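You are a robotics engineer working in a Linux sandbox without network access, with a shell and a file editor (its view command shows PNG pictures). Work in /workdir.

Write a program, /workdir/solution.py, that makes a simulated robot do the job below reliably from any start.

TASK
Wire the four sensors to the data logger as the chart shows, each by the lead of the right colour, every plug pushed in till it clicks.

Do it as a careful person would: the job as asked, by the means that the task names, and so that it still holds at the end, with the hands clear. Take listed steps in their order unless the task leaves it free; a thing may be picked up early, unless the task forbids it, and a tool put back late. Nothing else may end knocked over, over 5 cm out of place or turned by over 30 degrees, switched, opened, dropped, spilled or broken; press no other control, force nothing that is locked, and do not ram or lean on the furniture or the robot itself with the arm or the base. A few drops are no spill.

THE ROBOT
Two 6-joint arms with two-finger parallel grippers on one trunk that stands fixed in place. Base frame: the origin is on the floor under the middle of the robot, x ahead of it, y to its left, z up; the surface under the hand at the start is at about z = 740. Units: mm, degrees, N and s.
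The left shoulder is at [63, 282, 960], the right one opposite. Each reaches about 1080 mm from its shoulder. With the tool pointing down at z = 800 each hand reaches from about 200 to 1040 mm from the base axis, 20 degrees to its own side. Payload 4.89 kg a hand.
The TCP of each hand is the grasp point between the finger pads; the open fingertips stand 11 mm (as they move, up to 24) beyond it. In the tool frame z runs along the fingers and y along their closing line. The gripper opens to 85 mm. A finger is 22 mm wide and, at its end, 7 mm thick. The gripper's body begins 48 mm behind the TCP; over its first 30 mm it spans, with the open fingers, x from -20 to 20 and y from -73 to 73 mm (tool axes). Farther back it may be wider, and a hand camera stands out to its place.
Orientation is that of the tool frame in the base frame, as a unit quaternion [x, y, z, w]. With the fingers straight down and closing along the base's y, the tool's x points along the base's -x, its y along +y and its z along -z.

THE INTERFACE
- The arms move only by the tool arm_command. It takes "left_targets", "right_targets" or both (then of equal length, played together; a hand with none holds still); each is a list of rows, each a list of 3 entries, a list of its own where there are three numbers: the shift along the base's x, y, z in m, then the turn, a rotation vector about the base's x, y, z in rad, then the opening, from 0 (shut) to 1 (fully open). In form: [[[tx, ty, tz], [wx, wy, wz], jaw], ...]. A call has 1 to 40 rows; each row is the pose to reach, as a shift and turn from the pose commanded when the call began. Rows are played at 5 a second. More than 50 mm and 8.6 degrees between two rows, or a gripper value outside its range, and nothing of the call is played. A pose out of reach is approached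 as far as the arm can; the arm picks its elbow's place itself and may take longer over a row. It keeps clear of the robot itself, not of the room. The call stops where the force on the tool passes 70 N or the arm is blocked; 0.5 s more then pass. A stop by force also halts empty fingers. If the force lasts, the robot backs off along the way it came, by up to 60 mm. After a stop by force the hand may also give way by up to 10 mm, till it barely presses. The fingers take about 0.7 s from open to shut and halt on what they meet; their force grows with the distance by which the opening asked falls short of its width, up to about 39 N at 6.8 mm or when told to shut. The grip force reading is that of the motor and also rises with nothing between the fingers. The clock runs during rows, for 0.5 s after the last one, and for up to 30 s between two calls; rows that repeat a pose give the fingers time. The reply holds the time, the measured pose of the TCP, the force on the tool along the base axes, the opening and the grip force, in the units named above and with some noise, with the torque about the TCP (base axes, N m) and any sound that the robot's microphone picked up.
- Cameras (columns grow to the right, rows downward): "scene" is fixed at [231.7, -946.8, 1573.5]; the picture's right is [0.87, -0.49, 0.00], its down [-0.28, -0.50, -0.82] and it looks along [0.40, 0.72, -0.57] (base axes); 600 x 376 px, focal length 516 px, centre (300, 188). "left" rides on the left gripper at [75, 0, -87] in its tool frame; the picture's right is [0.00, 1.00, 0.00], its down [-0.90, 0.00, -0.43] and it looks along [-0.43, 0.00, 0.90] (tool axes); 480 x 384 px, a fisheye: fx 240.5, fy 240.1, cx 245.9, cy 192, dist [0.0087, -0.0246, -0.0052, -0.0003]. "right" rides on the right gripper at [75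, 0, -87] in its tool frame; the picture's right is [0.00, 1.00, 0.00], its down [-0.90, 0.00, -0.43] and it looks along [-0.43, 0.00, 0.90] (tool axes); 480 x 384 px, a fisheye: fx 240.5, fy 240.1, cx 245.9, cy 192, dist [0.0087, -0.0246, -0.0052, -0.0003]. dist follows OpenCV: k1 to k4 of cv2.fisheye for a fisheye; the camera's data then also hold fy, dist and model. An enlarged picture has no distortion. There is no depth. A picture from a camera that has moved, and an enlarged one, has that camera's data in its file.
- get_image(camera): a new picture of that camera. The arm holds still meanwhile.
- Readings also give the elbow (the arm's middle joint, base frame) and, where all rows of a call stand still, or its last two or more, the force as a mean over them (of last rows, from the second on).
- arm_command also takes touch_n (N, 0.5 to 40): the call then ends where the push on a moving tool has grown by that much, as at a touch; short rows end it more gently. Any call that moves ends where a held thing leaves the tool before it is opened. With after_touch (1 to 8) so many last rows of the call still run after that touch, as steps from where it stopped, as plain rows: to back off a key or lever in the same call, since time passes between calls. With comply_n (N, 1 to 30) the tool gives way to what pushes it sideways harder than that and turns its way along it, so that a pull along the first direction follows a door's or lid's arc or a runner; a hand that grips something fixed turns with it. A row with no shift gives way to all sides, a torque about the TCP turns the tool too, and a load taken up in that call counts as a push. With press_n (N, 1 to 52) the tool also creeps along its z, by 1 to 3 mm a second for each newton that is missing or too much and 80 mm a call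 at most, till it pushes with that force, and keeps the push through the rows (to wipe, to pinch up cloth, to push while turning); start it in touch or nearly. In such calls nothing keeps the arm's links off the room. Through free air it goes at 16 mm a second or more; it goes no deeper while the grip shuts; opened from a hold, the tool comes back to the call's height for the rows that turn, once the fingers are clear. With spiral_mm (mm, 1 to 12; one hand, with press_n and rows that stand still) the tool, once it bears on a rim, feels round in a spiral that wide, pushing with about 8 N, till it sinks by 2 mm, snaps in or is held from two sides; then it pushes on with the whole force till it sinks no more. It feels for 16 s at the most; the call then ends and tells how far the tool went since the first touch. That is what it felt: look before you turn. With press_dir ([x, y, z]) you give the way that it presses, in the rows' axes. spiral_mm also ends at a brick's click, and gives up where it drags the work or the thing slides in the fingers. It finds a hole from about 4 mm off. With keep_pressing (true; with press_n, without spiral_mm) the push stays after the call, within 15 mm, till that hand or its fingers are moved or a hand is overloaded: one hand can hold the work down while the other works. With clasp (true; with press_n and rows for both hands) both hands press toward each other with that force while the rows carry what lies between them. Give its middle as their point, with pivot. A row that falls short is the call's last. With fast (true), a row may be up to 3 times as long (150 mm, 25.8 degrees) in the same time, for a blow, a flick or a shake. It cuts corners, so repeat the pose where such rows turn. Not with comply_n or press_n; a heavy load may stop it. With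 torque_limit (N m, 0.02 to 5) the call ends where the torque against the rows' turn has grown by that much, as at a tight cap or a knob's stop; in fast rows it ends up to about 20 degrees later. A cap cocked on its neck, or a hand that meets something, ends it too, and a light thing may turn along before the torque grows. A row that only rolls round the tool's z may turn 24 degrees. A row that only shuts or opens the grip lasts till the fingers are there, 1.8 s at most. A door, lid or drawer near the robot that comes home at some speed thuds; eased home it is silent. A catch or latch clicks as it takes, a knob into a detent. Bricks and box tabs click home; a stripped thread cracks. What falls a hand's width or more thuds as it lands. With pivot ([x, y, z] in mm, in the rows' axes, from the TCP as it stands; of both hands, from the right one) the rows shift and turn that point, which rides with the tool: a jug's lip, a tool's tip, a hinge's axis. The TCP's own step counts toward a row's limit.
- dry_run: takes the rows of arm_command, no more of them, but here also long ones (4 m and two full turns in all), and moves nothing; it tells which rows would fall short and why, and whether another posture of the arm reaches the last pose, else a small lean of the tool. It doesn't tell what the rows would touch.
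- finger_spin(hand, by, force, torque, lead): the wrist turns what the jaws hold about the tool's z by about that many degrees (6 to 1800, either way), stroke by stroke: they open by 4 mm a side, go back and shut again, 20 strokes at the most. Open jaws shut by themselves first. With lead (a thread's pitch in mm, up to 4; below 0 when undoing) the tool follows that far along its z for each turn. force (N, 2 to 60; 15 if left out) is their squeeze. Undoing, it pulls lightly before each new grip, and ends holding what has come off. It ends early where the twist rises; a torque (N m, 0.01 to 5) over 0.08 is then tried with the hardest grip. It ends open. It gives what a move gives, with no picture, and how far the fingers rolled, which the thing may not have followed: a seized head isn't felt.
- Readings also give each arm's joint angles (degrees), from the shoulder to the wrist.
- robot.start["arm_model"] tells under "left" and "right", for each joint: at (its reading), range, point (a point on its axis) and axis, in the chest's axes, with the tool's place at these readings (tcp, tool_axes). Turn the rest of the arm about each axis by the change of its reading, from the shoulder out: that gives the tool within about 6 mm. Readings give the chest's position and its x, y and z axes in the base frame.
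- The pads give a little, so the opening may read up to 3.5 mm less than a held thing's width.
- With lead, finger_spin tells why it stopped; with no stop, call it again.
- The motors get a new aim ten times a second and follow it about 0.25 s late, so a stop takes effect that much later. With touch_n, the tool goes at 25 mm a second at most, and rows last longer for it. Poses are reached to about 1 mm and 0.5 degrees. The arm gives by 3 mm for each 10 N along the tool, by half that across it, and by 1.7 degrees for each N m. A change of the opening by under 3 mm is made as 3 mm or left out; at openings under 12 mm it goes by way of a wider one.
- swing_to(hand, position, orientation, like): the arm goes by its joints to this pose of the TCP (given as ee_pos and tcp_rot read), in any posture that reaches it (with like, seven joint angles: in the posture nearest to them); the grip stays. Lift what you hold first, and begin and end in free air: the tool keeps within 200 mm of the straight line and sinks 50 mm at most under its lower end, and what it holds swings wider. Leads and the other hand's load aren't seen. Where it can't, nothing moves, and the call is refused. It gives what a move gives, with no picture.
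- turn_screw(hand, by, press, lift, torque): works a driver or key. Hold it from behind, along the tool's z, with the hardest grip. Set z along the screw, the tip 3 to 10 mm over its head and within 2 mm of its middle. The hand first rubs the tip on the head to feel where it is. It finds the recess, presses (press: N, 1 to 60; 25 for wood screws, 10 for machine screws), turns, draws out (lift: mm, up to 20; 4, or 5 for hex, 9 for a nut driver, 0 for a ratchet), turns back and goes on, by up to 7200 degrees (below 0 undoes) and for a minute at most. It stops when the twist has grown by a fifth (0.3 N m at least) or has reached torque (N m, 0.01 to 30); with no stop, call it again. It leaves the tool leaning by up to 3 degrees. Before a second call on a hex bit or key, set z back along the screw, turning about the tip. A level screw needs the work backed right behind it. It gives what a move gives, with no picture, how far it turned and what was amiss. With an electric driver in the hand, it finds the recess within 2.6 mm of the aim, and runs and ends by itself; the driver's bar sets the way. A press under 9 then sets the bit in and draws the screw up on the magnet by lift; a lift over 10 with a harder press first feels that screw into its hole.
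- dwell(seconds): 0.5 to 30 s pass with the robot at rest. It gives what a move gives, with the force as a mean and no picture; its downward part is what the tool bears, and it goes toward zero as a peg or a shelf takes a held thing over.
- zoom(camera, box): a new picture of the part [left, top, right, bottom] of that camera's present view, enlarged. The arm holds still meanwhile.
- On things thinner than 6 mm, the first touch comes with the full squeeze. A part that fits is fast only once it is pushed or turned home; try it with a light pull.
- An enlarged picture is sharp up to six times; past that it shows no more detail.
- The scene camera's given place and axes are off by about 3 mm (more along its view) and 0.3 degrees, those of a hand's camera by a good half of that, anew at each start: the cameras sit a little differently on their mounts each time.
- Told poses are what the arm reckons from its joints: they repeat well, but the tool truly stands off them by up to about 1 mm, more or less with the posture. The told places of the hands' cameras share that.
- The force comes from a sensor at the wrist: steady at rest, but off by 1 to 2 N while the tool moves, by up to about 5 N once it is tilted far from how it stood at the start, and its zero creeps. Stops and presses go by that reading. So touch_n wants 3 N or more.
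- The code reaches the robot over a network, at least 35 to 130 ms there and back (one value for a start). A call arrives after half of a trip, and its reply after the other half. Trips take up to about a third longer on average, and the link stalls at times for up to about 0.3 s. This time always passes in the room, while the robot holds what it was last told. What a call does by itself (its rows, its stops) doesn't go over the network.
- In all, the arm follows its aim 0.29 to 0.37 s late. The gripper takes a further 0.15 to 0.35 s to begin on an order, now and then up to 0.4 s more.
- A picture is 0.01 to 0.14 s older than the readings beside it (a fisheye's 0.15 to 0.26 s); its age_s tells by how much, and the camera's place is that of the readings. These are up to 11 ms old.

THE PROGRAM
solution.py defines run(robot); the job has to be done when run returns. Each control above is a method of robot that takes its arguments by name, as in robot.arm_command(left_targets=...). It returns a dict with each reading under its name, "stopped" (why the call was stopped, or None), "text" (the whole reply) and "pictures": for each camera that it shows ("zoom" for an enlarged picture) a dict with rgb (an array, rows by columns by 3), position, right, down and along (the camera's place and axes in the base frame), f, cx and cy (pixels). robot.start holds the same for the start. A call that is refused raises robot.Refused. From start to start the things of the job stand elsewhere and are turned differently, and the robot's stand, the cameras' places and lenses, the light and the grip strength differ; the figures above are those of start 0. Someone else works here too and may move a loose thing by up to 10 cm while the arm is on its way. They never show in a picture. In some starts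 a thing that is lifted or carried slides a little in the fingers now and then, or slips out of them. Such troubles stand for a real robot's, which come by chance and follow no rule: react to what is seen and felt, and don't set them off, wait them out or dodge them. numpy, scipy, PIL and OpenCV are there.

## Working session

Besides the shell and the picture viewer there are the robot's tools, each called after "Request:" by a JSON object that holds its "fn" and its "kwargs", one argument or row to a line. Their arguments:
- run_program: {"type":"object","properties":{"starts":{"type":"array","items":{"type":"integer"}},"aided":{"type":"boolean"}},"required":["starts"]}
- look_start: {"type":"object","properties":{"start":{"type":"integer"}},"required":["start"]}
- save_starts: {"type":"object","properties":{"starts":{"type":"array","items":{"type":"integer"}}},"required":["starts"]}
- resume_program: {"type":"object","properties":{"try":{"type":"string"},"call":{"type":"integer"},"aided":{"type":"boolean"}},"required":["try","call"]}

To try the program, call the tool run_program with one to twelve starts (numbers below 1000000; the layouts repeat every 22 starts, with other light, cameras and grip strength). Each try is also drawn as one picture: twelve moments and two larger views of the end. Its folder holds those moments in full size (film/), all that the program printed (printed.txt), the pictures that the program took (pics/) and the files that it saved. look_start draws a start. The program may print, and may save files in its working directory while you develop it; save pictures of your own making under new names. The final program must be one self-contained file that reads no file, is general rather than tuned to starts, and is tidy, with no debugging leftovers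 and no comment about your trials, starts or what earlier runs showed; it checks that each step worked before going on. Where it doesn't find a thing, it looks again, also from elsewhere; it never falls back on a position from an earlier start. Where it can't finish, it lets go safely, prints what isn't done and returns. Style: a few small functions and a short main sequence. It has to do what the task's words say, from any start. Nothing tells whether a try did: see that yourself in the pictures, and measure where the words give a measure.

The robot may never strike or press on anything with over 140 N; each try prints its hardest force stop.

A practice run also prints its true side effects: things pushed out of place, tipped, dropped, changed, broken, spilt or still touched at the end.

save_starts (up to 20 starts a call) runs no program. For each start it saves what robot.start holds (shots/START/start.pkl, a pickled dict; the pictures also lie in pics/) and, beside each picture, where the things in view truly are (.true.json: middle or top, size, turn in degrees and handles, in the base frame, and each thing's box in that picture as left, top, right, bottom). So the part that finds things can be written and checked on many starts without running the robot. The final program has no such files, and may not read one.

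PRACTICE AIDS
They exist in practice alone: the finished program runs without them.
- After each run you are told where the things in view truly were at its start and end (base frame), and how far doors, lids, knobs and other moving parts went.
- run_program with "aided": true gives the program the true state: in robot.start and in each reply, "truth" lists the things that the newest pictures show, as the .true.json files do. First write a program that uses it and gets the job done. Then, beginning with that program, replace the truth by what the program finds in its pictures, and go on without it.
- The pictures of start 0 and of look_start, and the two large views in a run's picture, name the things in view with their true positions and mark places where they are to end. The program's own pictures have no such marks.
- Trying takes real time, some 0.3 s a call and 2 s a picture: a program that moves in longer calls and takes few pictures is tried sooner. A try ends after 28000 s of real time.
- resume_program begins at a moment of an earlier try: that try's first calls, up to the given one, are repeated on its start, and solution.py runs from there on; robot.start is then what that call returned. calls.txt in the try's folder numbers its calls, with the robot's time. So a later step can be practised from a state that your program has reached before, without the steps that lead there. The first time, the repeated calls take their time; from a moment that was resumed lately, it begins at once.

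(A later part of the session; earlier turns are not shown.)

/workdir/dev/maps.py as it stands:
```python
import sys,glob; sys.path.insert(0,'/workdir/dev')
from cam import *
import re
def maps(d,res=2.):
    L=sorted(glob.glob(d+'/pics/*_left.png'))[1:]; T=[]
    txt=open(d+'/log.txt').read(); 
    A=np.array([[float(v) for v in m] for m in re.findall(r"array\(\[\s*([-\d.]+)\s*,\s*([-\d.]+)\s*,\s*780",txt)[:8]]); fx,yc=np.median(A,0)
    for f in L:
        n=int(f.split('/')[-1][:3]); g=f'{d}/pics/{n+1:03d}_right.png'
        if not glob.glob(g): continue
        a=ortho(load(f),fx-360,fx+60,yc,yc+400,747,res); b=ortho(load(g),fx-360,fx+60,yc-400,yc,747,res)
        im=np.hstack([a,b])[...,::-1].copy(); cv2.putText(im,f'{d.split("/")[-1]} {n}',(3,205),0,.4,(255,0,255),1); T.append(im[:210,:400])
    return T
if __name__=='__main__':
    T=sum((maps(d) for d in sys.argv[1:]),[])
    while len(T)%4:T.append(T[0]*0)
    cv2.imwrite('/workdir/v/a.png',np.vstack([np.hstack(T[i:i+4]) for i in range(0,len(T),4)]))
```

View /workdir/runs/030_start1114/film.png

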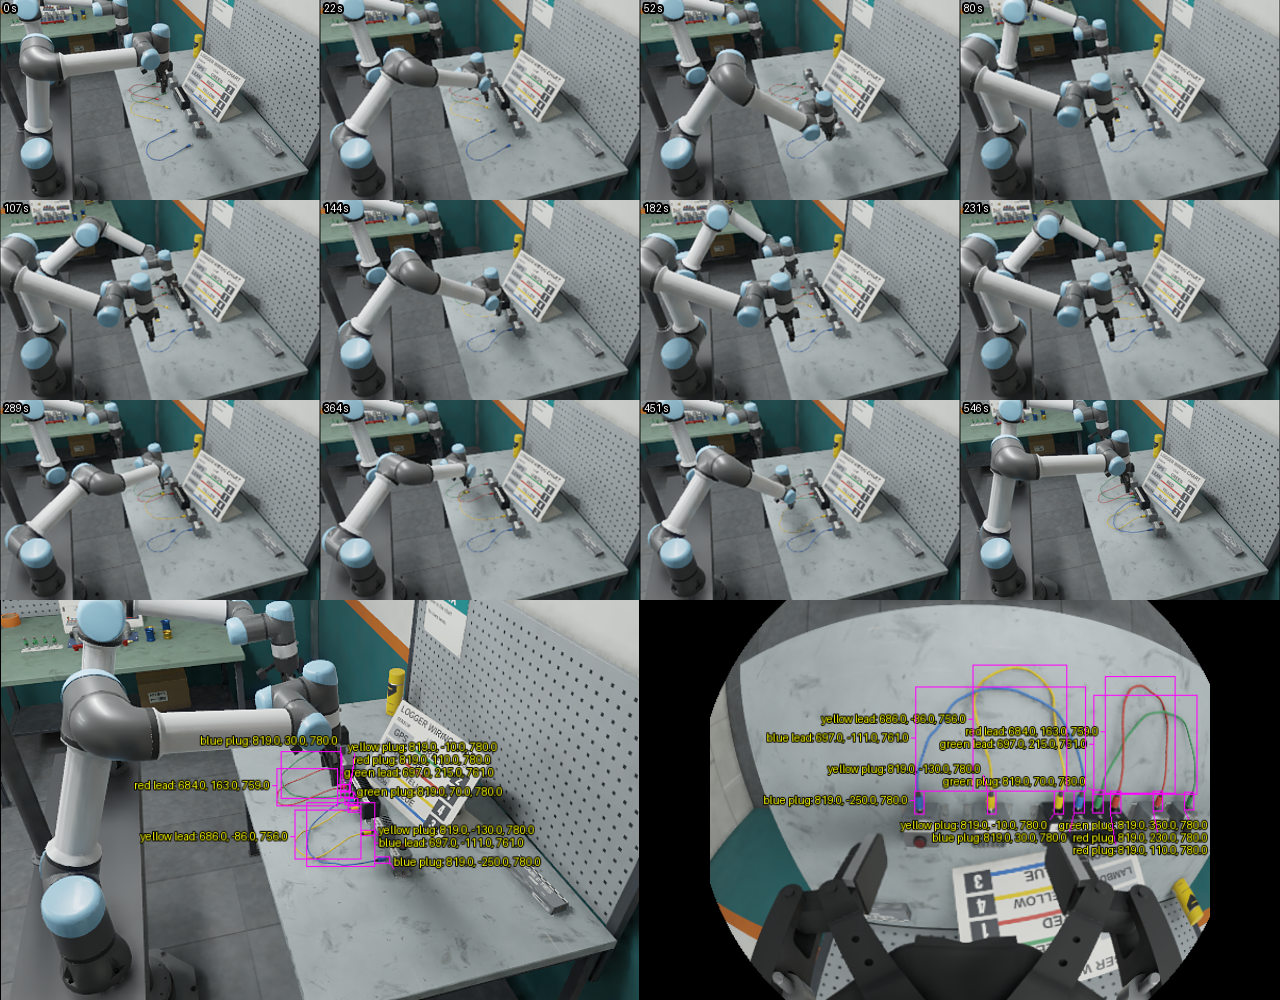

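```bash
cd /workdir && cat dev/maps2.py; cat dev/mont.py; ls runs/030_start1114/pics/*.png | xargs -n1 basename | tr '\n' ' '
```

```text
import sys; sys.path.insert(0,'/workdir/dev')
from maps import *
T=maps(sys.argv[1])[int(sys.argv[2]):int(sys.argv[3])]
while len(T)%4:T.append(T[0]*0)
cv2.imwrite('/workdir/v/a.png',np.vstack([np.hstack(T[i:i+4]) for i in range(0,len(T),4)]))
import sys,cv2,numpy as np
def mont(files,out,cols=4,size=480,label=True):
    T=[]
    for f in files:
        im=cv2.imread(f) if isinstance(f,str) else f
        s=size/max(im.shape[:2]); im=cv2.resize(im,None,fx=s,fy=s,interpolation=cv2.INTER_AREA if s<1 else cv2.INTER_CUBIC)
        t=np.zeros((size,size,3),np.uint8); t[:im.shape[0],:im.shape[1]]=im[:size,:size]
        if isinstance(f,str) and label: cv2.putText(t,'/'.join(f.split('/')[-3::2]),(3,14),0,.45,(255,0,255),1)
        T.append(t)
    while len(T)%cols: T.append(np.zeros_like(T[0]))
    cv2.imwrite(out,np.vstack([np.hstack(T[i:i+cols]) for i in range(0,len(T),cols)]))
if __name__=='__main__':
    mont(sys.argv[3:],'/workdir/v/a.png',int(sys.argv[1]),int(sys.argv[2]))
000_left.png 000_right.png 000_scene.png 002_zoom.png 004_zoom.png 005_zoom.png 007_zoom.png 008_zoom.png 012_zoom.png 014_zoom.png 016_zoom.png 019_zoom.png 023_zoom.png 025_zoom.png 027_zoom.png 030_zoom.png 032_left.png 033_right.png 038_right.png 044_zoom.png 050_zoom.png 059_zoom.png 061_left.png 062_right.png 067_left.png 073_zoom.png 079_zoom.png 087_zoom.png 090_left.png 091_right.png 096_right.png 102_zoom.png 107_zoom.png 115_zoom.png 117_left.png 118_right.png 123_left.png 129_zoom.png 134_zoom.png 142_zoom.png 144_left.png 145_right.png 150_left.png 156_zoom.png 160_zoom.png 168_zoom.png 170_left.png 171_right.png 176_left.png 189_left.png 190_right.png 194_right.png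 202_left.png 203_right.png 208_left.png 220_left.png 221_right.png 225_right.png 233_left.png 234_right.png 239_right.png 251_left.png 252_right.png 256_left.png 262_zoom.png 266_zoom.png 274_zoom.png 276_left.png 277_right.png 281_right.png 287_zoom.png 291_zoom.png 298_zoom.png 301_left.png 302_right.png 306_right.png 311_zoom.png 316_zoom.png 323_zoom.png 326_zoom.png 328_zoom.png 330_zoom.png 332_zoom.png 336_zoom.png 338_zoom.png 340_zoom.png 342_zoom.png 
```

```bash
cd /workdir && python3 dev/mont.py 4 400 $(for f in 170_left 176_left 189_left 194_right 202_left 208_left 220_left 225_right 233_left 239_right 251_left 256_left; do echo runs/030_start1114/pics/$f.png; done)
```

```text
(no output)
```

View /workdir/v/a.png

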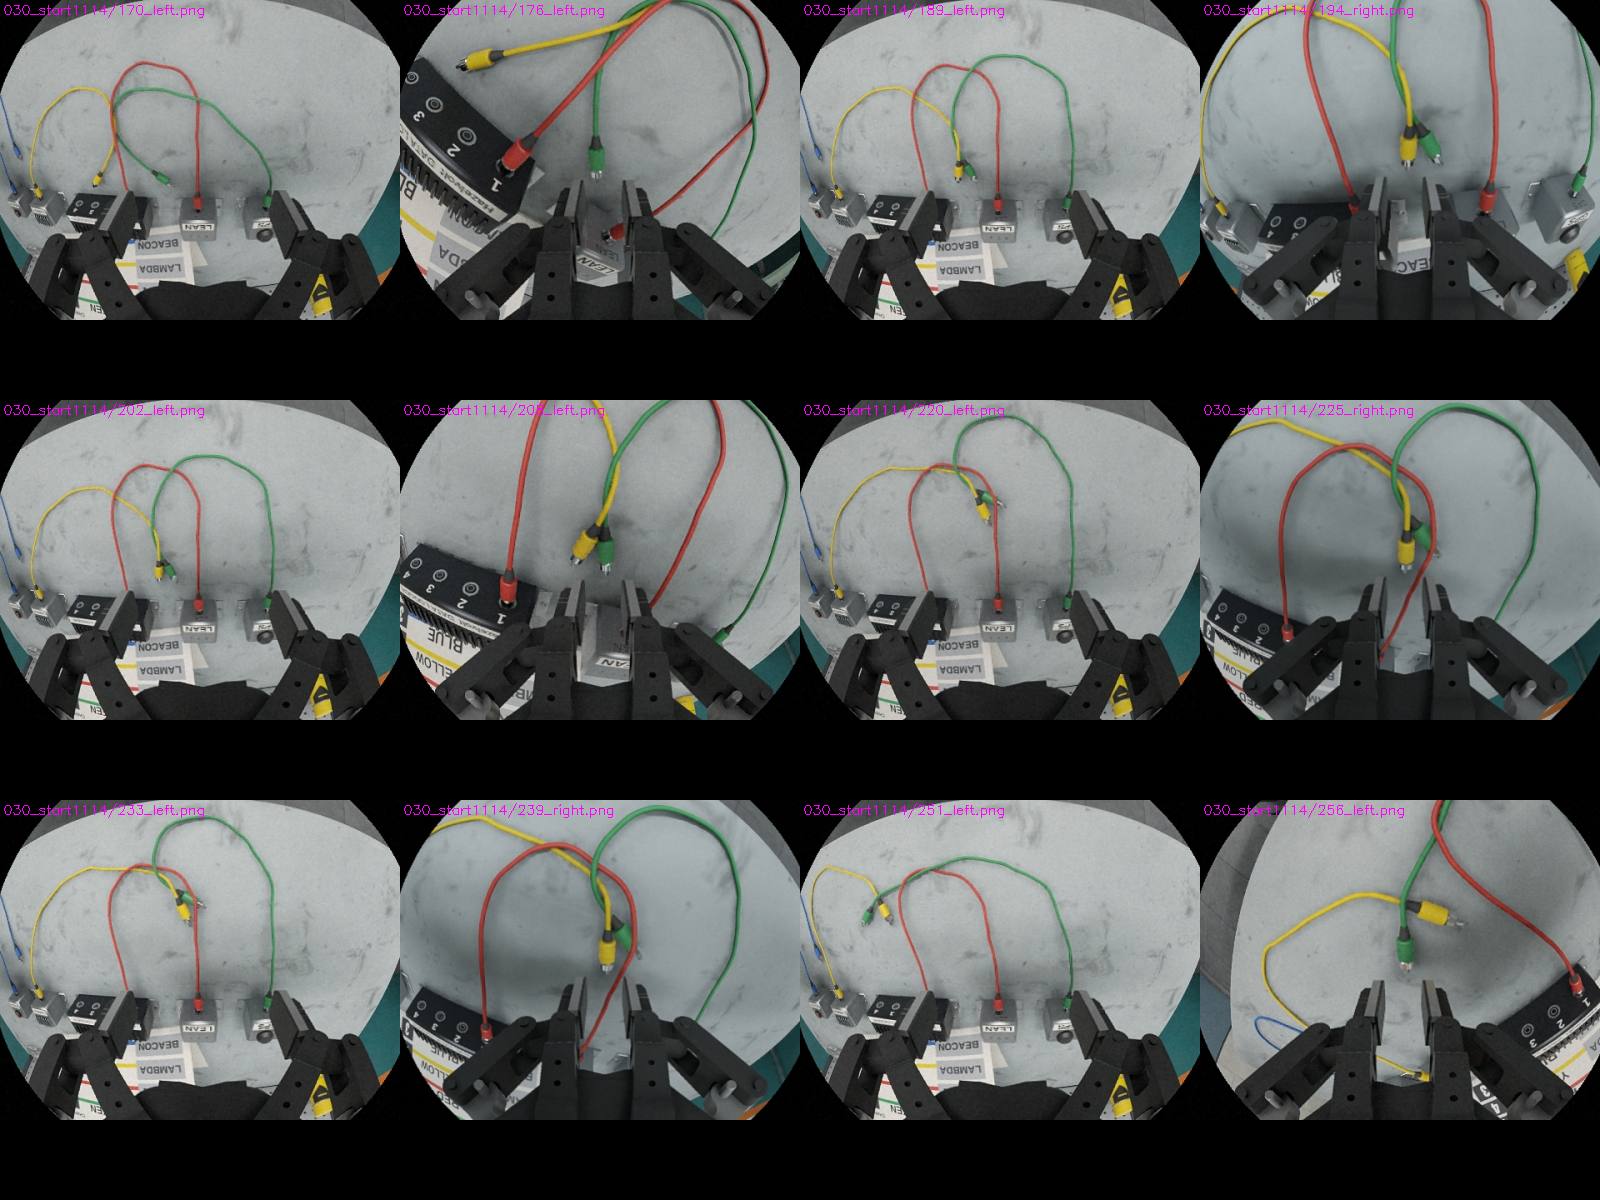

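```bash
cd /workdir && for s in 1104 1105; do ls runs/029_start$s/pics/*.png | xargs -n1 basename | sed 's/.png//' | tr '\n' ' '; echo; echo; done
```

```text
000_left 000_right 000_scene 002_zoom 003_zoom 005_zoom 006_zoom 009_zoom 010_zoom 011_zoom 012_zoom 016_zoom 018_zoom 020_zoom 023_zoom 027_zoom 029_zoom 031_zoom 033_zoom 036_left 037_right 042_left 048_zoom 053_zoom 062_zoom 065_left 066_right 071_right 077_zoom 083_zoom 091_zoom 094_left 095_right 100_left 106_zoom 111_zoom 119_zoom 121_left 123_right 128_right 143_left 144_right 149_right 155_zoom 159_zoom 167_zoom 169_left 170_right 175_left 181_zoom 185_zoom 193_zoom 195_left 196_right 201_right 206_zoom 211_zoom 219_zoom 221_left 222_right 226_left 240_left 241_right 245_left 250_zoom 255_zoom 263_zoom 265_left 266_right 270_right 275_zoom 280_zoom 287_zoom 290_zoom 292_zoom 294_zoom 304_zoom 306_zoom 309_zoom 311_zoom 314_zoom 316_zoom 319_zoom 321_zoom 323_zoom 325_zoom 328_zoom 330_zoom 332_zoom 334_zoom 

000_left 000_right 000_scene 002_zoom 004_zoom 005_zoom 006_zoom 007_zoom 011_zoom 013_zoom 016_zoom 018_zoom 022_zoom 024_zoom 026_zoom 028_zoom 031_left 032_right 037_left 043_zoom 048_zoom 057_zoom 060_left 061_right 066_left 072_zoom 077_zoom 086_zoom 088_left 089_right 094_left 100_zoom 105_zoom 113_zoom 115_left 116_right 121_right 127_zoom 132_zoom 140_zoom 142_left 143_right 148_right 154_zoom 158_zoom 166_zoom 168_left 169_right 174_right 189_left 190_right 194_right 200_zoom 204_zoom 212_zoom 214_left 215_right 220_right 225_zoom 230_zoom 237_zoom 239_left 240_right 245_left 250_zoom 259_left 260_right 264_left 270_zoom 274_zoom 282_zoom 284_zoom 286_zoom 288_zoom 290_zoom 293_zoom 295_zoom 298_zoom 300_zoom 
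```

```bash
cd /workdir && python3 dev/mont.py 4 400 $(for f in 123_right 128_right 221_left 226_left 240_left 245_left 287_zoom 304_zoom; do echo runs/029_start1104/pics/$f.png; done; for f in 245_left 250_zoom 259_left 264_left; do echo runs/029_start1105/pics/$f.png; done); sed -n '186,215p' runs/029_start1104/calls.txt | tr '\n' ';'; echo; sed -n '250,294p' runs/029_start1104/calls.txt | tr '\n' ';'
```

```text
186 310.8 s arm_command;187 310.9 s get_image;188 311.7 s get_image;189 315.7 s arm_command;190 315.8 s dry_run;191 317.9 s arm_command;192 318.0 s get_image;193 319.4 s arm_command;194 324.2 s arm_command;195 325.3 s arm_command;196 327.0 s arm_command;197 330.0 s arm_command;198 334.4 s arm_command;199 338.0 s arm_command;200 339.5 s arm_command;201 340.8 s arm_command;202 342.1 s arm_command;203 344.6 s arm_command;204 344.7 s get_image;205 345.5 s get_image;206 349.3 s arm_command;207 349.4 s dry_run;208 351.5 s arm_command;209 351.6 s get_image;210 352.9 s arm_command;211 357.8 s arm_command;212 358.9 s arm_command;213 360.4 s arm_command;214 360.5 s zoom;215 363.7 s arm_command;
250 431.8 s arm_command;251 431.9 s zoom;252 433.5 s arm_command;253 433.6 s zoom;254 435.3 s arm_command;255 435.4 s zoom;256 436.6 s arm_command;257 439.7 s arm_command;258 441.2 s arm_command;259 443.0 s arm_command;260 444.5 s arm_command;261 445.6 s arm_command;262 447.5 s arm_command;263 448.6 s arm_command;264 448.7 s zoom;265 449.9 s arm_command;266 450.0 s zoom;267 453.2 s arm_command;268 456.8 s arm_command;269 456.9 s zoom;270 458.3 s arm_command;271 458.4 s zoom;272 460.0 s arm_command;273 460.1 s zoom;274 461.7 s arm_command;275 461.8 s zoom;276 464.6 s arm_command;277 467.1 s arm_command;278 467.2 s zoom;279 468.8 s arm_command;280 468.9 s zoom;281 470.5 s arm_command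;282 470.6 s zoom;283 471.8 s arm_command;284 471.9 s zoom;285 475.1 s arm_command;286 478.7 s arm_command;287 478.8 s zoom;288 480.1 s arm_command;289 480.1 s zoom;290 481.8 s arm_command;291 481.9 s zoom;292 483.6 s arm_command;293 483.7 s zoom;294 486.1 s arm_command;
```

View /workdir/v/a.png

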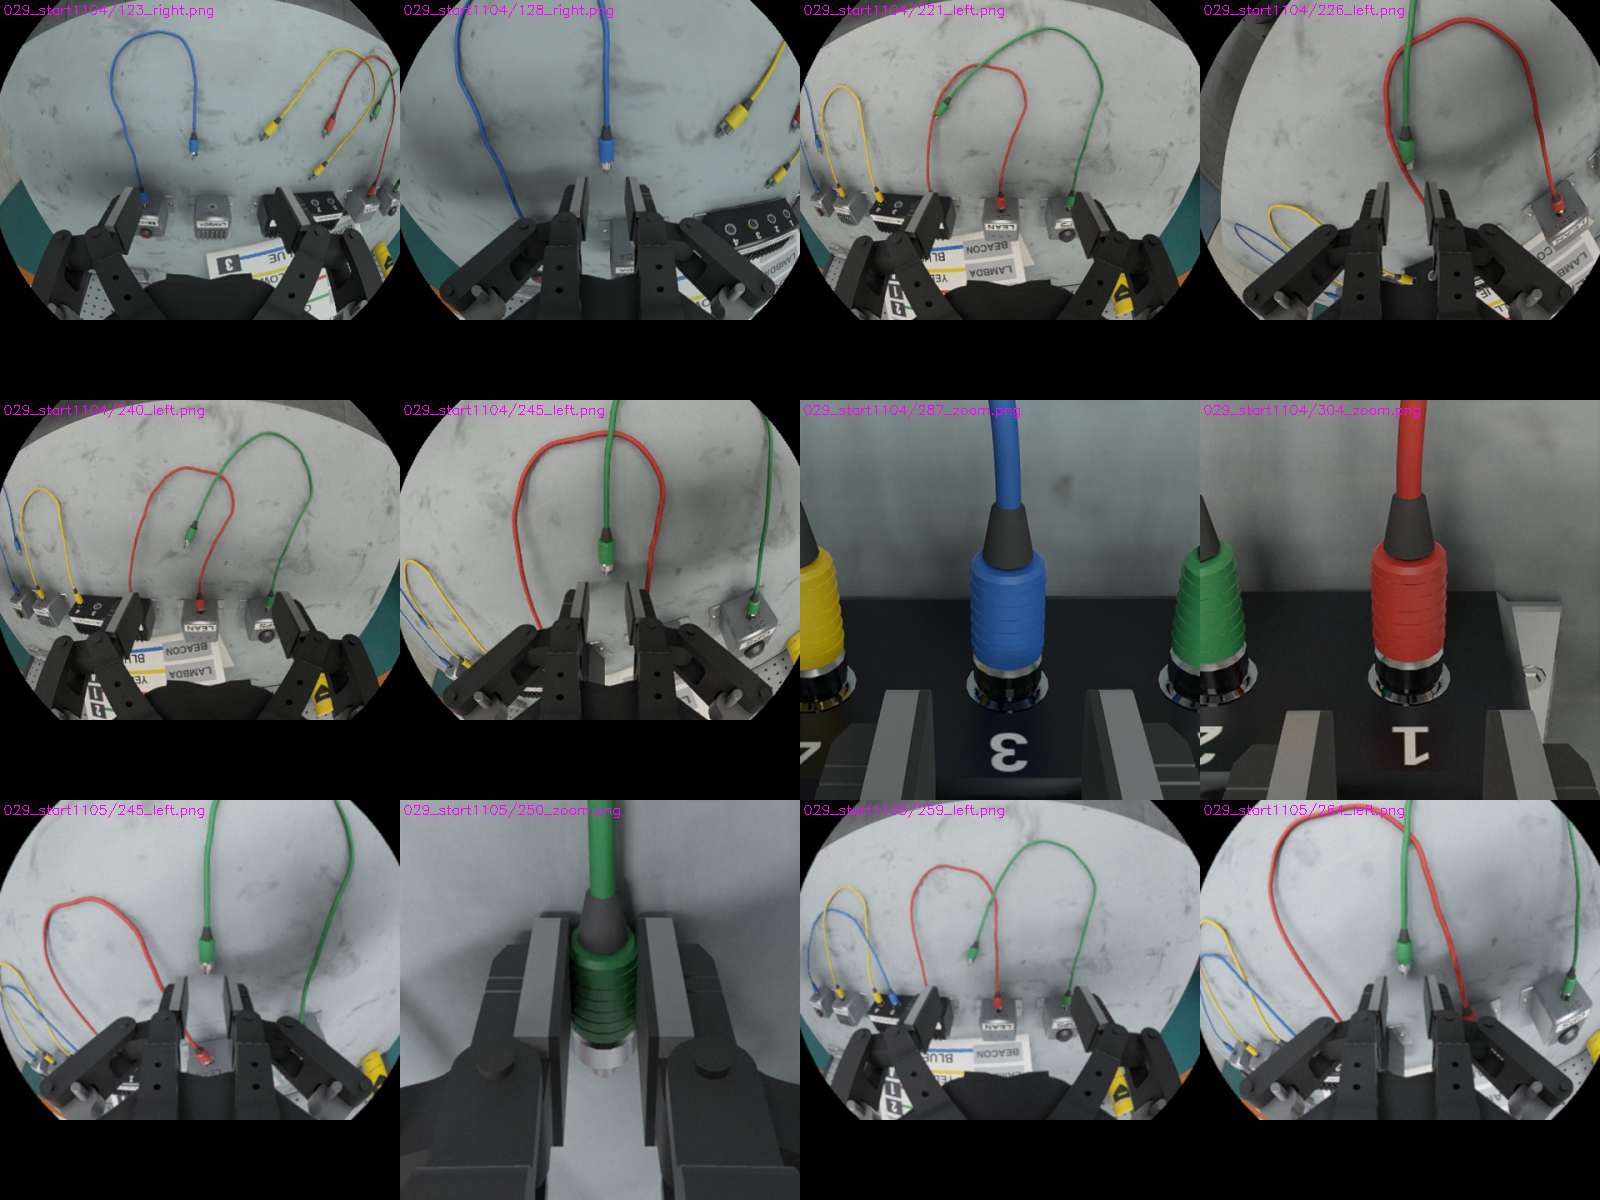

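```bash
cd /workdir && python3 dev/mont.py 4 400 $(for f in 193_zoom 294_zoom 304_zoom 325_zoom; do echo runs/029_start1104/pics/$f.png; done)
```

```text
(no output)
```

View /workdir/v/a.png

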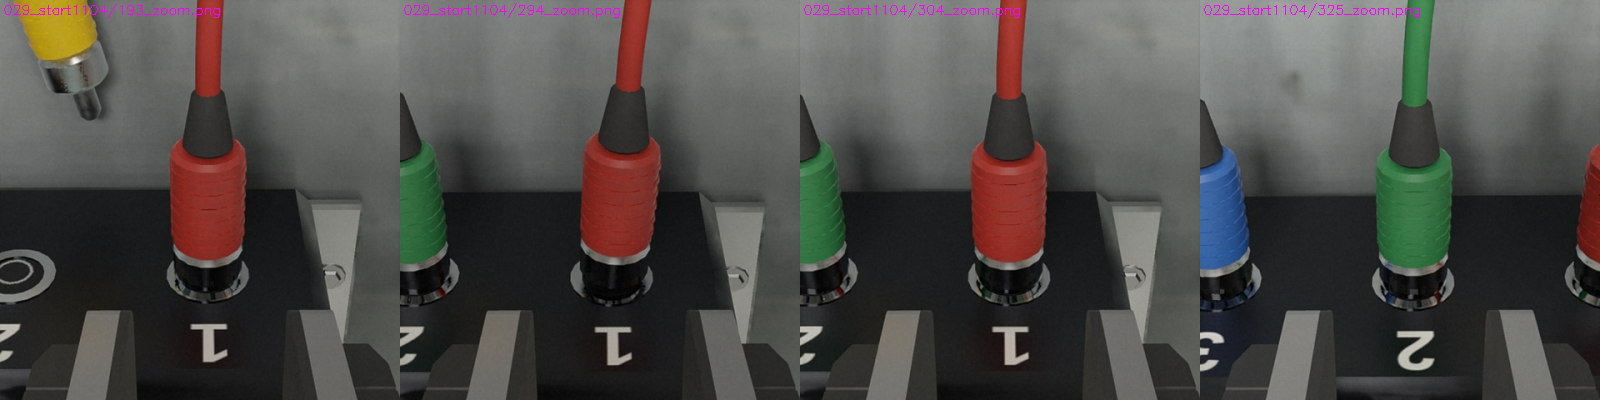

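```bash
cd /workdir && md5sum solution.py runs/029_start1100/solution.py runs/030_start1121/solution.py; grep -cE 'DEV|SPITE|TILTS|LIFTS|truth|\bopen\(' solution.py; tail -32 solution.py
```

```text
10667d3e171e8fe8f415059509d928b5  solution.py
10667d3e171e8fe8f415059509d928b5  runs/029_start1100/solution.py
10667d3e171e8fe8f415059509d928b5  runs/030_start1121/solution.py
0
def wire(hands, sockets):
    """Plugs in one end after the other. True once a last look has found every plug home."""
    failures = 0
    for _ in range(60):
        seated = [socket for socket in sockets if socket.seat]
        try:
            if seated == sockets or failures % 4 == 3:
                if all([is_still_home(hands, socket, sockets) for socket in seated]) and seated == sockets:
                    return True
            if not all(socket.seat for socket in sockets):
                end, socket, in_the_way = choose(survey(hands, sockets, max(failures - 1, 0)), sockets)
                connect(hands, end, socket, in_the_way, sockets)
            failures = 0
        except (Mishap, hands[0].robot.Refused) as mishap:
            print(f"While wiring: {mishap}.")
            failures += 1
    return False


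def run(robot):
    hands = [Hand(robot, "left"), Hand(robot, "right")]
    sockets = size_up(hands)
    if not sockets:
        print("Not done: nothing is wired.")
        return
    done = wire(hands, sockets)
    move_both(hands, middle_of(sockets) + (-150, 0, 270), 220, 5)
    empty = ", ".join(socket.name for socket in sockets if not socket.seat)
    if done:
        print("All eight plugs are in.")
    else:
        print(f"Not done: no plug in {empty}." if empty else "Not done: not every plug is sure to be home.")
```

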